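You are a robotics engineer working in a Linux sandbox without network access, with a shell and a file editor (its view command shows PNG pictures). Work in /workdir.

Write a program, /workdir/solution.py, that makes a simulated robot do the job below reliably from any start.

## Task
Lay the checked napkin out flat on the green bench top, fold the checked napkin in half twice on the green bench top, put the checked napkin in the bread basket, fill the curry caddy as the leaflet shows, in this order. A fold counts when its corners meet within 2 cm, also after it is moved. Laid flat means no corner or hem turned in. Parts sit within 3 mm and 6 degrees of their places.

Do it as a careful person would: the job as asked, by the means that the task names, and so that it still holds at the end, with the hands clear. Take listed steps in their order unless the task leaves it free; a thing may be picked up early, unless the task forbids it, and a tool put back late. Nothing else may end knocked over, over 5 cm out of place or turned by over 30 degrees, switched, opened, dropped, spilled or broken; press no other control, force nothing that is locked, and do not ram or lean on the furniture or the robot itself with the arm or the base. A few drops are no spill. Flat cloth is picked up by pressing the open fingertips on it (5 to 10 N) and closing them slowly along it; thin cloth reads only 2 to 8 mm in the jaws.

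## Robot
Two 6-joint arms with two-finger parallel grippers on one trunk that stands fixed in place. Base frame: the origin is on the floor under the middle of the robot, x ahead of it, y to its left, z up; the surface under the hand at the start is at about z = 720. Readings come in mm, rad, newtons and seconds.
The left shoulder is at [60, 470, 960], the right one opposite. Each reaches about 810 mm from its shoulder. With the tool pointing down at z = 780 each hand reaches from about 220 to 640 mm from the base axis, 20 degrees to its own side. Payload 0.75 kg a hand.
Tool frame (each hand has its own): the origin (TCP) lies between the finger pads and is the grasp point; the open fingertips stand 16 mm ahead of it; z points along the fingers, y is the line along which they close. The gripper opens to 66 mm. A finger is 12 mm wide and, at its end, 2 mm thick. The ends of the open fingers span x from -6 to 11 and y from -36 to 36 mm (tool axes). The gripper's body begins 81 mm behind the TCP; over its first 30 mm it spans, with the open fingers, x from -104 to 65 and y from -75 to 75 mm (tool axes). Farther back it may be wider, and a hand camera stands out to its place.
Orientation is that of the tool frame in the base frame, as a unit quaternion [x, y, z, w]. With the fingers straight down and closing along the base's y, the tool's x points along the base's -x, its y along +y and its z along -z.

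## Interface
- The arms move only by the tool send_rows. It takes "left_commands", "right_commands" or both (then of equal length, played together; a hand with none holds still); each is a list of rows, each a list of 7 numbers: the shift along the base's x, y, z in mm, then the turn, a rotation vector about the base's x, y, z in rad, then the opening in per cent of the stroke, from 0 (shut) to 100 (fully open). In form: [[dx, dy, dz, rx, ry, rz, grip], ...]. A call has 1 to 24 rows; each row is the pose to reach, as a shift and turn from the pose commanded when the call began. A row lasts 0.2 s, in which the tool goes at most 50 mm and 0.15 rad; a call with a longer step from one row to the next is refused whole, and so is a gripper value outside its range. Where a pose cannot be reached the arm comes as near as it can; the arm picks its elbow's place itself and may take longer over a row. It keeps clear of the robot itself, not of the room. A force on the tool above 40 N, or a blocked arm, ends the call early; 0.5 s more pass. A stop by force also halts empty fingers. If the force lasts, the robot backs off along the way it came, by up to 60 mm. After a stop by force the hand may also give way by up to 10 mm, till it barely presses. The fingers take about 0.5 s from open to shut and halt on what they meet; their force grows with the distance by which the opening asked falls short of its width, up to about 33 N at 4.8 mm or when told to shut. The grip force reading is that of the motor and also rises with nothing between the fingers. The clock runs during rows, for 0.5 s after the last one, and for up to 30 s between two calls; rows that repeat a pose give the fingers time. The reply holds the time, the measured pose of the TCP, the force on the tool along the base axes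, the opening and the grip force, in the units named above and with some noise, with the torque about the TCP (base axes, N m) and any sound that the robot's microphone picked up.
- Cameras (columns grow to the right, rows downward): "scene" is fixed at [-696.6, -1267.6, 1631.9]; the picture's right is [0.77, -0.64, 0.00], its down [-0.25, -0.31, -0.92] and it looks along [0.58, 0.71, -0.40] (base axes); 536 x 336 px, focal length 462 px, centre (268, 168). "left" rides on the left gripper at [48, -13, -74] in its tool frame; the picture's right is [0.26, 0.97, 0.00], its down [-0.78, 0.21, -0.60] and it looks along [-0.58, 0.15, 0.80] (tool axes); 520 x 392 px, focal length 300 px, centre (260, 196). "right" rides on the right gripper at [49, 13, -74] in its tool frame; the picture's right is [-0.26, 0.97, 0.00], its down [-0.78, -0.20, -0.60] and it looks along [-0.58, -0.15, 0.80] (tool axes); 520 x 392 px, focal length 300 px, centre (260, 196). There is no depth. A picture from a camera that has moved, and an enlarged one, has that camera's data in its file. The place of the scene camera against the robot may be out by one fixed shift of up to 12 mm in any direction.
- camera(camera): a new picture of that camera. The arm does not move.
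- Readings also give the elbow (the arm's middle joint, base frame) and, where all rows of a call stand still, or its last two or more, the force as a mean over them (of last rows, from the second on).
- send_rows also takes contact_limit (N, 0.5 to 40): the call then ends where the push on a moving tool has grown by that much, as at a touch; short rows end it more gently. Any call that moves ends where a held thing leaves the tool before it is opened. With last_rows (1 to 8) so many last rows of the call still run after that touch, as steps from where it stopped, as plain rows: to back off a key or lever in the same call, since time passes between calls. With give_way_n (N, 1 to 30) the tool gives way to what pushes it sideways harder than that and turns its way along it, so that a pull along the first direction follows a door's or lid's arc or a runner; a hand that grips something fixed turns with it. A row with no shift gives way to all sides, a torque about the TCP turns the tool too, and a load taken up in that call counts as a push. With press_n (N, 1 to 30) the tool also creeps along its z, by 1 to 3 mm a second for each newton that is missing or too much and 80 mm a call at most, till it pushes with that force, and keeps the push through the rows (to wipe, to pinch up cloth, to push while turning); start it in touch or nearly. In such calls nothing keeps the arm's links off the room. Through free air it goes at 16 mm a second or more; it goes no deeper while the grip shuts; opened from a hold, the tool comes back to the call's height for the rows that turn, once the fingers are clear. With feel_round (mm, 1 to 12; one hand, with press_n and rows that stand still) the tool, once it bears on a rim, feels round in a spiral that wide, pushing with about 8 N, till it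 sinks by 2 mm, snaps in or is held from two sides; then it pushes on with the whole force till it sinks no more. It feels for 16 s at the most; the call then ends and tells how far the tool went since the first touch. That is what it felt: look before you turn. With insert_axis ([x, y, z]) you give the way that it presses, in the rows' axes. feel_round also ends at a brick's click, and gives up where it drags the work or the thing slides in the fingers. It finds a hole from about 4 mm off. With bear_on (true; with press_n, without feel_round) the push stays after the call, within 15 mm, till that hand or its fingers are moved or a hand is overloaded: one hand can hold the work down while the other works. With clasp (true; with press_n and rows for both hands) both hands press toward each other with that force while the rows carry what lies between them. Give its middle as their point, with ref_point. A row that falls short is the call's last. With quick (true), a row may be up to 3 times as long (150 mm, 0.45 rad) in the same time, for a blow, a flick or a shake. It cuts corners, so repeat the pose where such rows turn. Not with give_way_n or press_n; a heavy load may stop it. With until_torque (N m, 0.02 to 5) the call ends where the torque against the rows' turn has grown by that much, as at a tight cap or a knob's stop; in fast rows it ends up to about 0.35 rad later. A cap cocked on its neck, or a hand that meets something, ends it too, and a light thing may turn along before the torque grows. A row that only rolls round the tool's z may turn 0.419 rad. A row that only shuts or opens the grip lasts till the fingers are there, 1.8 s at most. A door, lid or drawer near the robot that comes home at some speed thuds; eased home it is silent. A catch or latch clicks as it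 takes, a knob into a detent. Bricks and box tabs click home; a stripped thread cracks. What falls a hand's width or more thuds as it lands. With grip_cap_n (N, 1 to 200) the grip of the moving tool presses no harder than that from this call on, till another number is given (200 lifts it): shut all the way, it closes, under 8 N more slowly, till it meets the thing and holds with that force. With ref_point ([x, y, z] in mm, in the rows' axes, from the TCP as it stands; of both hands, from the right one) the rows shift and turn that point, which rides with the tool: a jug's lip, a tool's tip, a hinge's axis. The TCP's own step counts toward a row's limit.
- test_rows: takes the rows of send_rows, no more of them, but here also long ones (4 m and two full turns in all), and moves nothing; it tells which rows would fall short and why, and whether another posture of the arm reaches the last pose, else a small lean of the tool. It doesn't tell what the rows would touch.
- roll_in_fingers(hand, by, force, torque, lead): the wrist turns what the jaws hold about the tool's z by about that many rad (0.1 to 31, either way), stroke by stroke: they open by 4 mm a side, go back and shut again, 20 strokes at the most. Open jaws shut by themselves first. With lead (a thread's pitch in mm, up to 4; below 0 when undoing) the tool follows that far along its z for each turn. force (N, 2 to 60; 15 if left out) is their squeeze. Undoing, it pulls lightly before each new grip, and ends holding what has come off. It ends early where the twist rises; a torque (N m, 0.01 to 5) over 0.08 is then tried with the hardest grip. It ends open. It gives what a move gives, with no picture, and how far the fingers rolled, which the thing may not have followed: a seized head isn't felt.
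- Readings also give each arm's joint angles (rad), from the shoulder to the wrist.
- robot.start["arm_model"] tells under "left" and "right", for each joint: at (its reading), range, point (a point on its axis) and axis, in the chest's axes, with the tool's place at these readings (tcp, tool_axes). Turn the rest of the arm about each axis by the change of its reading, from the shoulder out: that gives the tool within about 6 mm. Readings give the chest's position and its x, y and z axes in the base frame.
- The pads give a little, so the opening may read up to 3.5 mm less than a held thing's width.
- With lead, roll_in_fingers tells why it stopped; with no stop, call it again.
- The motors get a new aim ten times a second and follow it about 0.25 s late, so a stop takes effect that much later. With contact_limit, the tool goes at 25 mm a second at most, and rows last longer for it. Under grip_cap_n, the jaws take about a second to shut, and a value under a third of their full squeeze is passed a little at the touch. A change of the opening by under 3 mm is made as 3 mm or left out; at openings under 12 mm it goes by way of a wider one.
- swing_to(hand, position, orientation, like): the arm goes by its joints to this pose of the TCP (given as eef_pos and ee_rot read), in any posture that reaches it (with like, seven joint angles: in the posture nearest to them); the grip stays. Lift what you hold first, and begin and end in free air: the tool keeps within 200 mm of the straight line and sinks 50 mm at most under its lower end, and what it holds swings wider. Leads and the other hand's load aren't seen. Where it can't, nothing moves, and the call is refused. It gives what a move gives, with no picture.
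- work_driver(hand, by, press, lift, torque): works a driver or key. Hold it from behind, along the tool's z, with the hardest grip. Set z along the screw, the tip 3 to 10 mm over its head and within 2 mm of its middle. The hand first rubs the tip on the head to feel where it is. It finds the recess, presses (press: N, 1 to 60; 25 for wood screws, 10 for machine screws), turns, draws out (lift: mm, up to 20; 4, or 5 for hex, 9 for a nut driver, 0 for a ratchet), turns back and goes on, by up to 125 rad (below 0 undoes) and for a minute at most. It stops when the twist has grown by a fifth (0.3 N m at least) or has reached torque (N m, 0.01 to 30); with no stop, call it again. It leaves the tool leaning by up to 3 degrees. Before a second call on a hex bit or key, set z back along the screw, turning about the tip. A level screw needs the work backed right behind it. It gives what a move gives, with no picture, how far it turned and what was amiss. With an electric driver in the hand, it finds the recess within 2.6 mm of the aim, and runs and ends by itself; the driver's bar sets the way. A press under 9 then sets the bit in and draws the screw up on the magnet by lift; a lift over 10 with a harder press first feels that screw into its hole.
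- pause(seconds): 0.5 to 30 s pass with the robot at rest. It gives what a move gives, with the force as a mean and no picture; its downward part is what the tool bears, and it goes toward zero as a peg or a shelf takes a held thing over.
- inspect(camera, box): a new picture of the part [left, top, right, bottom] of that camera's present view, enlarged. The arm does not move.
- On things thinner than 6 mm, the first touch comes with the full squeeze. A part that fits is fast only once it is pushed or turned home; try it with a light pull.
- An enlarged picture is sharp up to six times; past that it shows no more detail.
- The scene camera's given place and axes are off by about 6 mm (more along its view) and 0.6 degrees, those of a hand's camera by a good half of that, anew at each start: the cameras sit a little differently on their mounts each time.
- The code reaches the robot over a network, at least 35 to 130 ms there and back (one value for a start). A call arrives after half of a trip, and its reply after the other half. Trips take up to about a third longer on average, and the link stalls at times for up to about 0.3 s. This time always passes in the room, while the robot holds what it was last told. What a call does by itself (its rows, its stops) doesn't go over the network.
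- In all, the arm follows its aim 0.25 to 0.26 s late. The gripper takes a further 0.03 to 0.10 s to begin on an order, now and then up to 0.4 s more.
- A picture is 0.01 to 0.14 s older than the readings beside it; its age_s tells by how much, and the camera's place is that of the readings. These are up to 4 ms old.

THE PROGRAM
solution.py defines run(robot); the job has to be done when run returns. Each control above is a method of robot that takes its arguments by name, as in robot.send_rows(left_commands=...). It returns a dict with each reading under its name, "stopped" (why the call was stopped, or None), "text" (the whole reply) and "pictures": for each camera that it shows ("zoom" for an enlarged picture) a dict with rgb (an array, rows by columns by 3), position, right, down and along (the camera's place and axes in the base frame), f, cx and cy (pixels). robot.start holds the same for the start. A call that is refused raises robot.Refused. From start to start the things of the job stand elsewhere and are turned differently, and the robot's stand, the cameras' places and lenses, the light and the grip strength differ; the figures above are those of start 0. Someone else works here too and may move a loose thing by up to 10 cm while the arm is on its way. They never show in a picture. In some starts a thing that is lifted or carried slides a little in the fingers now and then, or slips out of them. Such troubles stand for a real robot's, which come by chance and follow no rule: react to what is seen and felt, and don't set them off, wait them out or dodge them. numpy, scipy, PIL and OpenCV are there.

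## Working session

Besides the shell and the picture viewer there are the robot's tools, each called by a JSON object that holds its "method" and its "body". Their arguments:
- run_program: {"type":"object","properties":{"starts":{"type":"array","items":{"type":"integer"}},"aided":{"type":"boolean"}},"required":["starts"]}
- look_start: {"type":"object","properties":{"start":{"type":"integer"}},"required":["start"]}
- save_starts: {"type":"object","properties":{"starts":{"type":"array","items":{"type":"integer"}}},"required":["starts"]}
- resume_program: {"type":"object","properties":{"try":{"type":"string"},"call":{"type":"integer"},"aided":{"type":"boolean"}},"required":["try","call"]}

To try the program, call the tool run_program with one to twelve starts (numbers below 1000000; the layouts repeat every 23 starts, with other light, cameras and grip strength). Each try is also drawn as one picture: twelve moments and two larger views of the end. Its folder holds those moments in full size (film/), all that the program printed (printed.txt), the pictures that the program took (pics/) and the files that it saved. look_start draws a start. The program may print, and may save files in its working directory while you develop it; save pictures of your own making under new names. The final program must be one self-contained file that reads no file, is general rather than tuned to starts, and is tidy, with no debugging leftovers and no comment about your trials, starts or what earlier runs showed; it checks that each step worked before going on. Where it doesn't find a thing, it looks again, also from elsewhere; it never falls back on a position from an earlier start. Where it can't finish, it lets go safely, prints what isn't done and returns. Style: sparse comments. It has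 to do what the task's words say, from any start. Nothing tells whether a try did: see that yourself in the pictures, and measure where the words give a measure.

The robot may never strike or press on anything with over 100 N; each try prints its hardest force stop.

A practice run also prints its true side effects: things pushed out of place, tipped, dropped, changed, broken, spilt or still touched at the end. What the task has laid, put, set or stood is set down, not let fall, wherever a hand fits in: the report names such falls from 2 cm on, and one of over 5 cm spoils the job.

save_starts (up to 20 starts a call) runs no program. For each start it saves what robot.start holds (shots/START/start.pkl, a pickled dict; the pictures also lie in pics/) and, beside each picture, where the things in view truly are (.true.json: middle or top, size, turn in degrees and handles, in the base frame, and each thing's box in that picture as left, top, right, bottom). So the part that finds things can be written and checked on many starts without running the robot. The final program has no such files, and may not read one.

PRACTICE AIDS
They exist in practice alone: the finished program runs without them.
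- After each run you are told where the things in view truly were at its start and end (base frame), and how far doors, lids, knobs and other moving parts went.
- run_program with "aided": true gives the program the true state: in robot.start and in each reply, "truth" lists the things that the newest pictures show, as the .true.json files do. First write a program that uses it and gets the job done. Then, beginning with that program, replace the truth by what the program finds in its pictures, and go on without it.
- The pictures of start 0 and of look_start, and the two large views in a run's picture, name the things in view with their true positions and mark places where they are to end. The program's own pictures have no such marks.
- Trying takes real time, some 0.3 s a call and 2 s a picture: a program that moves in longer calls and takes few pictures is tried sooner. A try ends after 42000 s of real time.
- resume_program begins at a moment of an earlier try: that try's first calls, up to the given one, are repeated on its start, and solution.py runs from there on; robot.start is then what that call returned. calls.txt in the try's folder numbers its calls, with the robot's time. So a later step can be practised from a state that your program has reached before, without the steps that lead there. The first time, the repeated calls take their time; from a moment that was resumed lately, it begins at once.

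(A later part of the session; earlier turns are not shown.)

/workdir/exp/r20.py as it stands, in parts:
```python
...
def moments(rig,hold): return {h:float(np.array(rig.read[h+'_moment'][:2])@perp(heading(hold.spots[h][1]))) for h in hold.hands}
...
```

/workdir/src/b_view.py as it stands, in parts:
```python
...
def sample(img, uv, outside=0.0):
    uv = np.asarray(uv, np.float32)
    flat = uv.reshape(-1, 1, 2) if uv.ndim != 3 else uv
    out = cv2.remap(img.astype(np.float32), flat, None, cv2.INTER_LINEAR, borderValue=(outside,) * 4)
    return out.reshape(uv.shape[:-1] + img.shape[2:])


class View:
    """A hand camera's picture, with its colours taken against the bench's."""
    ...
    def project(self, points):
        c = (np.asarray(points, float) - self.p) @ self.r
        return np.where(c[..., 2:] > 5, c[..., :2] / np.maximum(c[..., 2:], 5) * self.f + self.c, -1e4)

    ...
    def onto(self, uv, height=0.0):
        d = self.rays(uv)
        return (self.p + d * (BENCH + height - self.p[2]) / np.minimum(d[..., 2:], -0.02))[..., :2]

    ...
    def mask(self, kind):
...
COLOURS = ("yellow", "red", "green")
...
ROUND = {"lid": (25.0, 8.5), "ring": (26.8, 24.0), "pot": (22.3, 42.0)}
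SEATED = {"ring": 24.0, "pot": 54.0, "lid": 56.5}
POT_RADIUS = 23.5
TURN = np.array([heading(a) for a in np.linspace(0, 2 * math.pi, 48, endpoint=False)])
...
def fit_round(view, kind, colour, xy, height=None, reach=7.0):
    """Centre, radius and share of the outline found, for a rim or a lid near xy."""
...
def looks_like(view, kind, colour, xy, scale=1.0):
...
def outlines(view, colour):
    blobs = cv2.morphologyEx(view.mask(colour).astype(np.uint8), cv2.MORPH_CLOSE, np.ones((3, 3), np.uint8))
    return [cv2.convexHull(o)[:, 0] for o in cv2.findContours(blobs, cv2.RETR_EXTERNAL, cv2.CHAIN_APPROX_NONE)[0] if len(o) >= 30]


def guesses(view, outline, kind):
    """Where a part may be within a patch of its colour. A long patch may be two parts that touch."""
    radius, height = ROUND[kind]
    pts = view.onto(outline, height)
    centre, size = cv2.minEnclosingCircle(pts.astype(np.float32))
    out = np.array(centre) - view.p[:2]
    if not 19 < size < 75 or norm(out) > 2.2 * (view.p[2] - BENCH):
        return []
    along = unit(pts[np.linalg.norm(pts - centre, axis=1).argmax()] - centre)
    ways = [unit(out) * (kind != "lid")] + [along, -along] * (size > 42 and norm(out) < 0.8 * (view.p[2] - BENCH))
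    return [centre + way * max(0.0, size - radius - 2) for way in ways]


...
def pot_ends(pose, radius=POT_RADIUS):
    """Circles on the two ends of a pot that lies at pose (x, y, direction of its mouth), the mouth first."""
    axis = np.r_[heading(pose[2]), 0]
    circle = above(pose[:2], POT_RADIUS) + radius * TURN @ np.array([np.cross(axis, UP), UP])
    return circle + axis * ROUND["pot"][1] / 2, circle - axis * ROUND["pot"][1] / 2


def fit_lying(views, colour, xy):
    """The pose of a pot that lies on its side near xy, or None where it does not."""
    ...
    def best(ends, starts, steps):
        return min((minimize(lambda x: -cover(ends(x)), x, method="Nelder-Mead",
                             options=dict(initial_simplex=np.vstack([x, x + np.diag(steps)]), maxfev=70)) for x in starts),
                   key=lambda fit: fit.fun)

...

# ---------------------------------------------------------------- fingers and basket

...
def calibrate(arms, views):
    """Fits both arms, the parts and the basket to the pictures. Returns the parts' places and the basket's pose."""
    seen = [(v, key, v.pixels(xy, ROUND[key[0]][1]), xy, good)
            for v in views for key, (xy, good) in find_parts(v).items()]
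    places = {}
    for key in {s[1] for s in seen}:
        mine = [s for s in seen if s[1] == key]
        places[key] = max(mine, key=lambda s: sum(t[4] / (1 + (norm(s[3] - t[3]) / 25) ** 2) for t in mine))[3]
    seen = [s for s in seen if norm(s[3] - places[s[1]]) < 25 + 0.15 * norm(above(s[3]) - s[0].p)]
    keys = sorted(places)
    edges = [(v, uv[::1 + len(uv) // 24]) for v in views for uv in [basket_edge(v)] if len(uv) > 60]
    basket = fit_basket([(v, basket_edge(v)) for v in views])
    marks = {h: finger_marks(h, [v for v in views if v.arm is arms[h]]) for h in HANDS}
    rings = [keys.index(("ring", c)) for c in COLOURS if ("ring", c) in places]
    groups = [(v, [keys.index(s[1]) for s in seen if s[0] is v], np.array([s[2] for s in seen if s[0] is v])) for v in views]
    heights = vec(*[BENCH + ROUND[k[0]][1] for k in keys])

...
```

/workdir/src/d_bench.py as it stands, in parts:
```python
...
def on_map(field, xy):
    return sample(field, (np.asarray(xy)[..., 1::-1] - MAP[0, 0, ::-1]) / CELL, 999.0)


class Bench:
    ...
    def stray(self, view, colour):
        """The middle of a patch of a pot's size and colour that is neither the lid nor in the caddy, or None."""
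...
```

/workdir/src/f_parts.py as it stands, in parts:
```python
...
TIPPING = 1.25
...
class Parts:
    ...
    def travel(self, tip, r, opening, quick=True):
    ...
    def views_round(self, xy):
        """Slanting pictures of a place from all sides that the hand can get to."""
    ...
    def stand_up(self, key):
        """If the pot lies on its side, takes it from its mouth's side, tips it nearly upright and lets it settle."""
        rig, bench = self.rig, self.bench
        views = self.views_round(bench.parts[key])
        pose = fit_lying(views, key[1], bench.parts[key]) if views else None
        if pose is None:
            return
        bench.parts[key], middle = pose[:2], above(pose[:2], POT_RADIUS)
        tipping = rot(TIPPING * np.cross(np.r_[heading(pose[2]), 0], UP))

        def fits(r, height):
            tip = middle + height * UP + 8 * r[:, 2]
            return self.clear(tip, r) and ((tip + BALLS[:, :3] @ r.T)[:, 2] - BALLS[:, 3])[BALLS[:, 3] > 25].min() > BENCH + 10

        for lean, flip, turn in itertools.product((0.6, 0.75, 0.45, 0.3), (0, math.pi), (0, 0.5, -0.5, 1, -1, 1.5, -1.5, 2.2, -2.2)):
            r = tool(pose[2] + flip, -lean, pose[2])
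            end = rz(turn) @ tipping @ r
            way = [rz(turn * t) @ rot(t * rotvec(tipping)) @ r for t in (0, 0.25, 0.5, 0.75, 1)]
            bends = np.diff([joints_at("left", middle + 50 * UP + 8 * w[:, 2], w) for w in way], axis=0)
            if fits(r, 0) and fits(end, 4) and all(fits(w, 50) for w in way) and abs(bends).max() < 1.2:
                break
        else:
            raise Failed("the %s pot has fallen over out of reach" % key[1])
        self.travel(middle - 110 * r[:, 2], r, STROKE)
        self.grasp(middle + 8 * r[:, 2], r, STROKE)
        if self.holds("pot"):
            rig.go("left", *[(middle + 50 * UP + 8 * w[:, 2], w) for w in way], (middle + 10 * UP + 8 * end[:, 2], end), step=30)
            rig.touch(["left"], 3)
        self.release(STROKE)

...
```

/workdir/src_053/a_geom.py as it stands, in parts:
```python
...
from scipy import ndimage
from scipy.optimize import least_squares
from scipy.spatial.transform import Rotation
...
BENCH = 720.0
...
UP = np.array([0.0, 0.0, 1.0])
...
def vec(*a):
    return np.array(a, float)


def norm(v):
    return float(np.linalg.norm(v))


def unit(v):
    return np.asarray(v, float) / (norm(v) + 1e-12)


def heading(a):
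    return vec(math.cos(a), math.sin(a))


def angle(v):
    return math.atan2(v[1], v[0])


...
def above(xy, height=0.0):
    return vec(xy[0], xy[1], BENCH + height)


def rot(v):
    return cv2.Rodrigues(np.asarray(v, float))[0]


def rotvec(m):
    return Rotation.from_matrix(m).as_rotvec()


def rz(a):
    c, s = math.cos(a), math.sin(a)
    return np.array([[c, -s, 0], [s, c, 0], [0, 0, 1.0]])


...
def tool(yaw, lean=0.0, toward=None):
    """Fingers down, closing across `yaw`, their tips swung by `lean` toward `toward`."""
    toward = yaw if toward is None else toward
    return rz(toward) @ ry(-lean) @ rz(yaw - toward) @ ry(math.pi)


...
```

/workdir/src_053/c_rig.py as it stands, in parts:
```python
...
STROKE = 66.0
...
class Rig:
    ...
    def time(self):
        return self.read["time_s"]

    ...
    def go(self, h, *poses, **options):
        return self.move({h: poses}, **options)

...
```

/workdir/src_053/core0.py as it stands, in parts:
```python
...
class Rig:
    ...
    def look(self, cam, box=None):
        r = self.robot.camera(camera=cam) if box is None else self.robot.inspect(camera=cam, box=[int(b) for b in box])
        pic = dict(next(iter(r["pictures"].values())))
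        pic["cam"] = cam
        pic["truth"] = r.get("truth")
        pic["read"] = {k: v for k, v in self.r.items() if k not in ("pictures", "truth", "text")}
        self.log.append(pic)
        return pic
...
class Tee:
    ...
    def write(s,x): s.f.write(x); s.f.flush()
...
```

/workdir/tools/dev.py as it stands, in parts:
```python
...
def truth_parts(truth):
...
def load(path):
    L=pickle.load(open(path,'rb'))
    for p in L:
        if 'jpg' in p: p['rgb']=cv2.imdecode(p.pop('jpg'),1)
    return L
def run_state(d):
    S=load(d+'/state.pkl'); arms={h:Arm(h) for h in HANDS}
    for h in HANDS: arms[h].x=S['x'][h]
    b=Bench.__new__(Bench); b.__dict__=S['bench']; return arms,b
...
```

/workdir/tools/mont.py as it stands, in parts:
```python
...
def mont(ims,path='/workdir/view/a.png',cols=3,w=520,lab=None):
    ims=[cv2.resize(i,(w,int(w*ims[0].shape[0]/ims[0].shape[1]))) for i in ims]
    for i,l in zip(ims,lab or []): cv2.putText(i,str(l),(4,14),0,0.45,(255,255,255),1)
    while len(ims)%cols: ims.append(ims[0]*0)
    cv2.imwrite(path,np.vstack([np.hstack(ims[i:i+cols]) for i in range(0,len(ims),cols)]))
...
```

```bash
cd /workdir; sed -i 's/from scipy.optimize import least_squares/from scipy.optimize import least_squares, minimize/' src/a_geom.py; cat > /tmp/d3.py <<'E'
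exec(open('/workdir/tools/dev.py').read())
OLD={}
for _f in sorted(glob.glob('/workdir/src_053/[a-b]_*.py')): exec(compile(open(_f).read(),_f,'exec'),OLD)
d='/workdir/runs/053_start29'; arms,b=run_state(d); L=load(d+'/log.pkl')
V=[View(arms['left'],p) for p in L if p['n']>457 and p['cam']=='left']; print(len(V),[b.stray(v,'yellow') for v in V])
t=time.time(); print(fit_lying([V[0],V[1]],'yellow',b.stray(V[0],'yellow')),time.time()-t,[t for t in L[-1]['truth'] if t['name'].startswith('yellow')])
print('upright',fit_lying([V[0],V[1]],'green',b.parts['pot','green']))
tot={'old':[0,0,0],'new':[0,0,0]}
for d in sorted(glob.glob('/workdir/runs/053_start*')):
    arms,b=run_state(d); L=load(d+'/log.pkl'); T={}
    for p in L:
        T.update(truth_parts(p['truth'] or []))
        if p['cam']=='scene' or p['f']>310 or not(p['n']<21 or p['tag'].endswith('search')): continue
        v=View(arms[p['cam']],p)
        for name,f in (('old',OLD['find_parts']),('new',find_parts)):
            t=time.time(); F=f(v); tot[name][2]+=time.time()-t
            for k,x in F.items():
                if k not in T or on_map(b.to_leaflet,x[0])<0: continue
                ok=norm(x[0]-T[k])<30; tot[name][1-ok]+=1
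                if not ok and name=='new': print(d[-2:],p['n'],k,x[0].round(),T[k].round(),round(x[1],2))
print(tot)
E
python3 /tmp/d3.py
```

```text
10 [None, array([314.16, 448.51]), array([319.21, 449.47]), array([316.99, 448.8 ]), array([318.99, 449.56]), array([316.29, 448.43]), array([319.24, 449.53]), array([320.86, 449.09]), array([316.6 , 447.96]), array([319.31, 449.49])]Traceback (most recent call last):
  File "/tmp/d3.py", line 6, in <module>
    t=time.time(); print(fit_lying([V[0],V[1]],'yellow',b.stray(V[0],'yellow')),time.time()-t,[t for t in L[-1]['truth'] if t['name'].startswith('yellow')])
                         ~~~~~~~~~^^^^^^^^^^^^^^^^^^^^^^^^^^^^^^^^^^^^^^^^^^^^^
  File "/workdir/src/b_view.py", line 280, in fit_lying
    lying = best(pot_ends, [np.r_[xy, turn] for turn in (0, 0.8, 1.6, 2.4)], (12, 12, 0.4))
  File "/workdir/src/b_view.py", line 269, in best
    return min((minimize(lambda x: -cover(ends(x)), x, method="Nelder-Mead",
                         options=dict(initial_simplex=np.vstack([x, x + np.diag(steps)]), maxfev=70)) for x in starts),
               key=lambda fit: fit.fun)
  File "/workdir/src/b_view.py", line 270, in <genexpr>
    options=dict(initial_simplex=np.vstack([x, x + np.diag(steps)]), maxfev=70)) for x in starts),
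                                               ~~^~~~~~~~~~~~~~~~
ValueError: operands could not be broadcast together with shapes (2,) (3,3) 
```

```bash
cd /workdir; sed -i "s/fit_lying(\[V\[0\],V\[1\]\],'yellow',b.stray(V\[0\],'yellow'))/fit_lying([V[1],V[2]],'yellow',b.stray(V[1],'yellow'))/; s/fit_lying(\[V\[0\],V\[1\]\],'green'/fit_lying([V[1],V[2]],'green'/" /tmp/d3.py; python3 /tmp/d3.py
```

```text
10 [None, array([314.16, 448.51]), array([319.21, 449.47]), array([316.99, 448.8 ]), array([318.99, 449.56]), array([316.29, 448.43]), array([319.24, 449.53]), array([320.86, 449.09]), array([316.6 , 447.96]), array([319.31, 449.49])]
[319.01 448.46   1.94] 0.20056748390197754 [{'name': 'yellow dhal pot', 'centre': [314.0, 453.0, 744.0], 'size': [48.0, 48.0, 42.0], 'yaw': 111.0, 'tilt': 90, 'foot_top_z': [710.0, 778.0]}, {'name': 'yellow pot lid', 'centre': [308.0, 367.0, 732.0], 'size': [50.0, 50.0, 24.0], 'yaw': 1.0, 'tilt': 0, 'foot_top_z': [720.0, 744.0]}]
upright NoneTraceback (most recent call last):
  File "/tmp/d3.py", line 16, in <module>
    t=time.time(); F=f(v); tot[name][2]+=time.time()-t
                     ~^^^
  File "/workdir/src/b_view.py", line 235, in find_parts
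    for kind, guess in ((kind, guess) for kind in ROUND for guess in guesses(view, outline, kind)):
                       ^^^^^^^^^^^^^^^^^^^^^^^^^^^^^^^^^^^^^^^^^^^^^^^^^^^^^^^^^^^^^^^^^^^^^^^^^^^
  File "/workdir/src/b_view.py", line 235, in <genexpr>
    for kind, guess in ((kind, guess) for kind in ROUND for guess in guesses(view, outline, kind)):
                                                                     ~~~~~~~^^^^^^^^^^^^^^^^^^^^^
  File "/workdir/src/b_view.py", line 225, in guesses
    ways = [unit(out) * (kind != "lid")] + [along, -along] * (size > 42 and norm(out) < 0.8 * (view.p[2] - BENCH))
                                           ~~~~~~~~~~~~~~~~^~~~~~~~~~~~~~~~~~~~~~~~~~~~~~~~~~~~~~~~~~~~~~~~~~~~~~~
TypeError: can't multiply sequence by non-int of type 'numpy.bool'
```

```bash
cd /workdir; sed -i 's/\[along, -along\] \* (size > 42/[along, -along] * bool(size > 42/; s/^POT_RADIUS = 23.5/POT_RADIUS = 24.0/' src/b_view.py; python3 - <<'E'
s=open('/tmp/d3.py').read()
s=s.replace("print('upright'","""pose=fit_lying([V[1],V[2]],'yellow',b.stray(V[1],'yellow')); ims=[]
for v in V[1:4]:
    im=v.rgb[...,::-1].astype(np.uint8).copy(); im[v.mask('yellow')]//=np.array([1,1,2],np.uint8)
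    for e,c in zip(pot_ends(pose),((0,0,255),(255,0,0))): cv2.polylines(im,[v.project(e).astype(np.int32)],True,c)
    ims.append(im)
mont(ims); print(b.parts)
print('upright'""")
open('/tmp/d3.py','w').write(s)
E
python3 /tmp/d3.py
```

```text
10 [None, array([314.26, 448.54]), array([319.11, 449.38]), array([316.99, 448.79]), array([318.89, 449.47]), array([316.29, 448.43]), array([319.14, 449.44]), array([320.71, 448.95]), array([316.6 , 447.96]), array([319.21, 449.4 ])]
[318.78 448.58   1.95] 0.20690464973449707 [{'name': 'yellow dhal pot', 'centre': [314.0, 453.0, 744.0], 'size': [48.0, 48.0, 42.0], 'yaw': 111.0, 'tilt': 90, 'foot_top_z': [710.0, 778.0]}, {'name': 'yellow pot lid', 'centre': [308.0, 367.0, 732.0], 'size': [50.0, 50.0, 24.0], 'yaw': 1.0, 'tilt': 0, 'foot_top_z': [720.0, 744.0]}]
{('lid', 'green'): array([239.24, 533.78]), ('lid', 'red'): array([270.36, 433.24]), ('lid', 'yellow'): array([310.59, 363.53]), ('pot', 'green'): array([387.19, 610.99]), ('pot', 'red'): array([287.55, 272.17]), ('pot', 'yellow'): array([316.85, 448.53]), ('ring', 'green'): array([481.26, 503.8 ]), ('ring', 'red'): array([495.73, 433.52]), ('ring', 'yellow'): array([509.09, 362.88])}
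upright None
23 14 ('pot', 'red') [282. 375.] [213. 424.] 0.78
24 11 ('pot', 'yellow') [284. 237.] [399. 363.] 0.37
25 8 ('pot', 'yellow') [521. 321.] [266. 585.] 0.66
25 17 ('pot', 'yellow') [526. 305.] [266. 585.] 0.56
36 11 ('pot', 'yellow') [306. 193.] [406. 404.] 0.44
36 11 ('pot', 'red') [493. 260.] [422. 227.] 0.72
36 17 ('pot', 'red') [510. 251.] [422. 227.] 0.76
41 8 ('pot', 'red') [407. 393.] [293. 561.] 0.69
44 8 ('pot', 'yellow') [343. 413.] [583. 466.] 0.69
{'old': [820, 3, 87.74707841873169], 'new': [826, 9, 88.5238299369812]}
```

View /workdir/view/a.png

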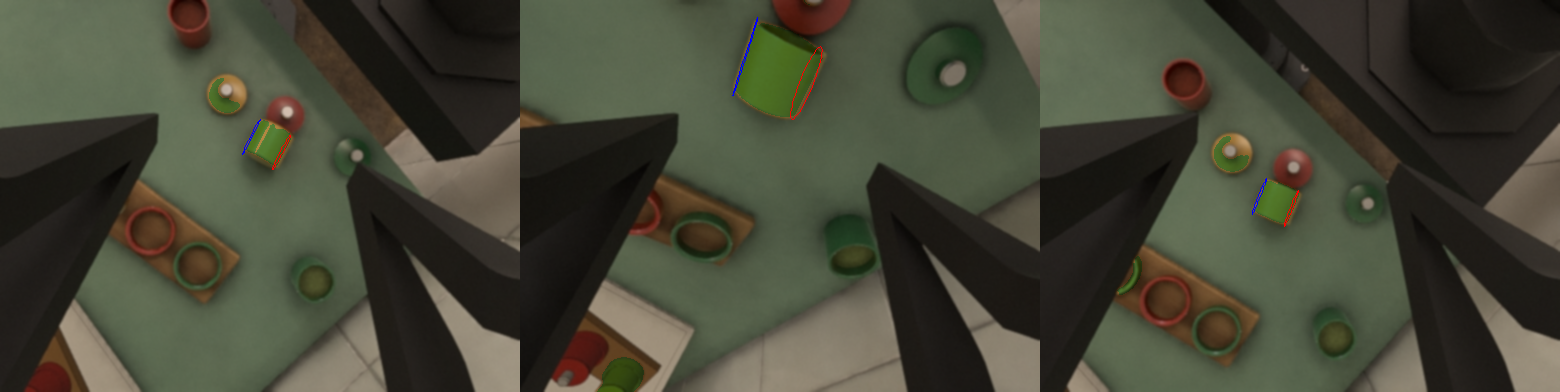

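```bash
cd /workdir; sed -i 's/from scipy.optimize import least_squares, minimize/from scipy.optimize import least_squares/' src/a_geom.py; python3 - <<'E'
def sub(f,a,b):
    s=open(f).read(); assert s.count(a)==1,(f,a,s.count(a)); open(f,'w').write(s.replace(a,b))
B='src/b_view.py'; F='src/f_parts.py'
s=open(B).read(); a=s.index('def guesses(view'); b=s.index('# ---------------------------------------------------------------- fingers and basket')
s=s[:a]+'''def part_in(view, colour, outline, end=0):
    """The part that makes a patch of colour, or one end of a patch too long for one: (kind, xy, quality) or None."""
    for kind, (radius, height) in ROUND.items():
        pts = view.onto(outline, height)
        centre, size = cv2.minEnclosingCircle(pts.astype(np.float32))
        out = np.array(centre) - view.p[:2]
        if not (42 if end else 19) < size < 75 or norm(out) > (0.8 if end else 2.2) * (view.p[2] - BENCH):
            continue
        way = end * unit(max(pts - centre, key=norm)) if end else unit(out) * (kind != "lid")
        fit = fit_round(view, kind, colour, centre + way * max(0.0, size - radius - 2))
        if fit is None or abs(fit[1] / radius - 1) > 0.17 or fit[2] < 0.45:
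            continue
        like = looks_like(view, kind, colour, fit[0], fit[1] / radius)
        if like > 0.5:
            return kind, fit[0], like * fit[2]
    return None


def find_parts(view):
    """The pots, lids and rings in a picture: {(kind, colour): (xy, quality)}."""
    found = {}
    for colour in COLOURS:
        for outline, end in itertools.product(outlines(view, colour), (0, 1, -1)):
            part = part_in(view, colour, outline, end)
            if part and part[2] > found.get((part[0], colour), (0, 0))[1]:
                found[part[0], colour] = part[1:]
    return found


def pot_ends(xy, axis, radius=POT_RADIUS):
    """Circles on the mouth and the bottom of a pot whose middle is at xy."""
    across = unit(np.cross(axis, vec(0.01, 0, 1)))
    circle = above(xy, POT_RADIUS) + radius * TURN @ np.array([across, np.cross(axis, across)])
    return circle + axis * ROUND["pot"][1] / 2, circle - axis * ROUND["pot"][1] / 2


def middle_of(outline):
    m = cv2.moments(outline.astype(np.float32))
    return vec(m["m10"], m["m01"]) / m["m00"]


def patch_at(view, colour, xy):
    """The outline and the middle of the patch of colour at xy, if no finger hides a part of it."""
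    patches = [(o, view.onto(middle_of(o), POT_RADIUS)) for o in outlines(view, colour)
               if 1500 < cv2.contourArea(view.onto(o, POT_RADIUS).astype(np.float32)) < 4800 and sample(view.free, o).min() > 0.99]
    return min((p for p in patches if norm(p[1] - xy) < 30), key=lambda p: norm(p[1] - xy), default=None)


def fit_lying(views, colour, xy):
    """The middle of a pot that lies on its side near xy and the way its mouth points, or None if it stands."""
    seen = [(v, *patch) for v in views for patch in [patch_at(v, colour, xy)] if patch]
    if len(seen) < 2:
        return None

    def overlap(axis):
        total = 0.0
        for view, outline, at in seen:
            shapes = outline.astype(np.float32), cv2.convexHull(view.project(np.vstack(pot_ends(at, axis))).astype(np.float32))[:, 0]
            a, b = [((s - middle_of(s)) * 100 / math.sqrt(cv2.contourArea(s))).astype(np.float32) for s in shapes]
            total += cv2.intersectConvexConvex(a, b)[0]
        return total

    def hollow(axis):
        """How dark and uneven that end shows in the picture that faces it best."""
        view, _, at = max(seen, key=lambda s: unit(s[0].p - above(s[2])) @ axis)
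        if unit(view.p - above(at)) @ axis < 0.2:
            return 0.35
        face = np.log(sample(view.rgb.max(2), view.project(np.vstack([pot_ends(at, axis, r)[0] for r in (5, 10, 15)]))) + 4)
        side = np.log(sample(view.rgb.max(2), view.project(above(at, 2 * POT_RADIUS)[None])) + 4)
        return face.std() + 0.3 * (side.mean() - face.mean())

    axis = max([np.r_[heading(a), 0] for a in np.arange(0, math.pi, 0.05)] + [UP], key=overlap)
    if axis[2]:
        return None
    return np.mean([s[2] for s in seen], 0), max((axis, -axis), key=hollow)


'''+s[b:]
open(B,'w').write(s)
sub(B,'''    for key in {s[1] for s in seen}:
        mine = [s for s in seen if s[1] == key]
        places[key] = max(mine, key=lambda s: sum(t[4] / (1 + (norm(s[3] - t[3]) / 25) ** 2) for t in mine))[3]
    seen = [s for s in seen if norm(''','''    for key in sorted({s[1] for s in seen}):
        # seen at a slant, a lid can pass for its pot
        lid = places.get(("lid", key[1]), vec(0, 0))
        mine = [s for s in seen if s[1] == key and (key[0] != "pot" or norm(s[0].onto(s[2], 12) - lid) > 30)]
        if mine:
            places[key] = max(mine, key=lambda s: sum(t[4] / (1 + (norm(s[3] - t[3]) / 25) ** 2) for t in mine))[3]
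    seen = [s for s in seen if s[1] in places and norm(''')
sub(F,'''        views = self.views_round(bench.parts[key])
        pose = fit_lying(views, key[1], bench.parts[key]) if views else None
        if pose is None:
            return
        bench.parts[key], middle = pose[:2], above(pose[:2], POT_RADIUS)
        tipping = rot(TIPPING * np.cross(np.r_[heading(pose[2]), 0], UP))
''','''        lying = fit_lying(self.views_round(bench.parts[key]), key[1], bench.parts[key])
        if lying is None:
            return
        bench.parts[key], mouth = lying
        middle, tipping = above(lying[0], POT_RADIUS), TIPPING * np.cross(mouth, UP)
''')
sub(F,'''            r = tool(pose[2] + flip, -lean, pose[2])
            end = rz(turn) @ tipping @ r
            way = [rz(turn * t) @ rot(t * rotvec(tipping)) @ r for t in (0, 0.25, 0.5, 0.75, 1)]
''','''            r = tool(angle(mouth) + flip, -lean, angle(mouth))
            way = [rz(turn * t) @ rot(t * tipping) @ r for t in (0, 0.25, 0.5, 0.75, 1)]
''')
sub(F,"if fits(r, 0) and fits(end, 4) and","if fits(r, 0) and fits(way[-1], 4) and")
sub(F,'''        self.travel(middle - 110 * r[:, 2], r, STROKE)
''','''        self.travel(middle - 120 * r[:, 2], r, STROKE)
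        rig.go("left", (middle - 60 * r[:, 2], r))
        patch = patch_at(rig.look("left"), key[1], middle[:2])
        middle = above(patch[1], POT_RADIUS) if patch else middle
''')
sub(F,"(middle + 10 * UP + 8 * end[:, 2], end), step=30)","(middle + 10 * UP + 8 * way[-1][:, 2], way[-1]), step=30)")
s=open('/tmp/d3.py').read()
s=s.replace("pot_ends(pose)","pot_ends(*pose)").replace("if p['cam']=='scene' or","if d[-2:] not in ('25','28','36','44') or p['cam']=='scene' or")
open('/tmp/d3.py','w').write(s)
E
python3 /tmp/d3.py; grep -n "^def angle" -A3 src/a_geom.py;  grep -n "^def above" -A3 src/a_geom.py
```

```text
10 [None, array([314.26, 448.54]), array([319.11, 449.38]), array([316.99, 448.79]), array([318.89, 449.47]), array([316.29, 448.43]), array([319.14, 449.44]), array([320.71, 448.95]), array([316.6 , 447.96]), array([319.21, 449.4 ])]
(array([315.88, 448.06]), array([0.94, 0.34, 0.  ])) 0.054309844970703125 [{'name': 'yellow dhal pot', 'centre': [314.0, 453.0, 744.0], 'size': [48.0, 48.0, 42.0], 'yaw': 111.0, 'tilt': 90, 'foot_top_z': [710.0, 778.0]}, {'name': 'yellow pot lid', 'centre': [308.0, 367.0, 732.0], 'size': [50.0, 50.0, 24.0], 'yaw': 1.0, 'tilt': 0, 'foot_top_z': [720.0, 744.0]}]
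{('lid', 'green'): array([239.24, 533.78]), ('lid', 'red'): array([270.36, 433.24]), ('lid', 'yellow'): array([310.59, 363.53]), ('pot', 'green'): array([387.19, 610.99]), ('pot', 'red'): array([287.55, 272.17]), ('pot', 'yellow'): array([316.85, 448.53]), ('ring', 'green'): array([481.26, 503.8 ]), ('ring', 'red'): array([495.73, 433.52]), ('ring', 'yellow'): array([509.09, 362.88])}
upright None
25 17 ('pot', 'yellow') [526. 305.] [266. 585.] 0.56
36 11 ('pot', 'yellow') [306. 193.] [406. 404.] 0.44
{'old': [280, 2, 30.847360134124756], 'new': [284, 2, 31.391404151916504]}
41:def angle(v):
42-    return math.atan2(v[1], v[0])
43-
44-
53:def above(xy, height=0.0):
54-    return vec(xy[0], xy[1], BENCH + height)
55-
56-
```

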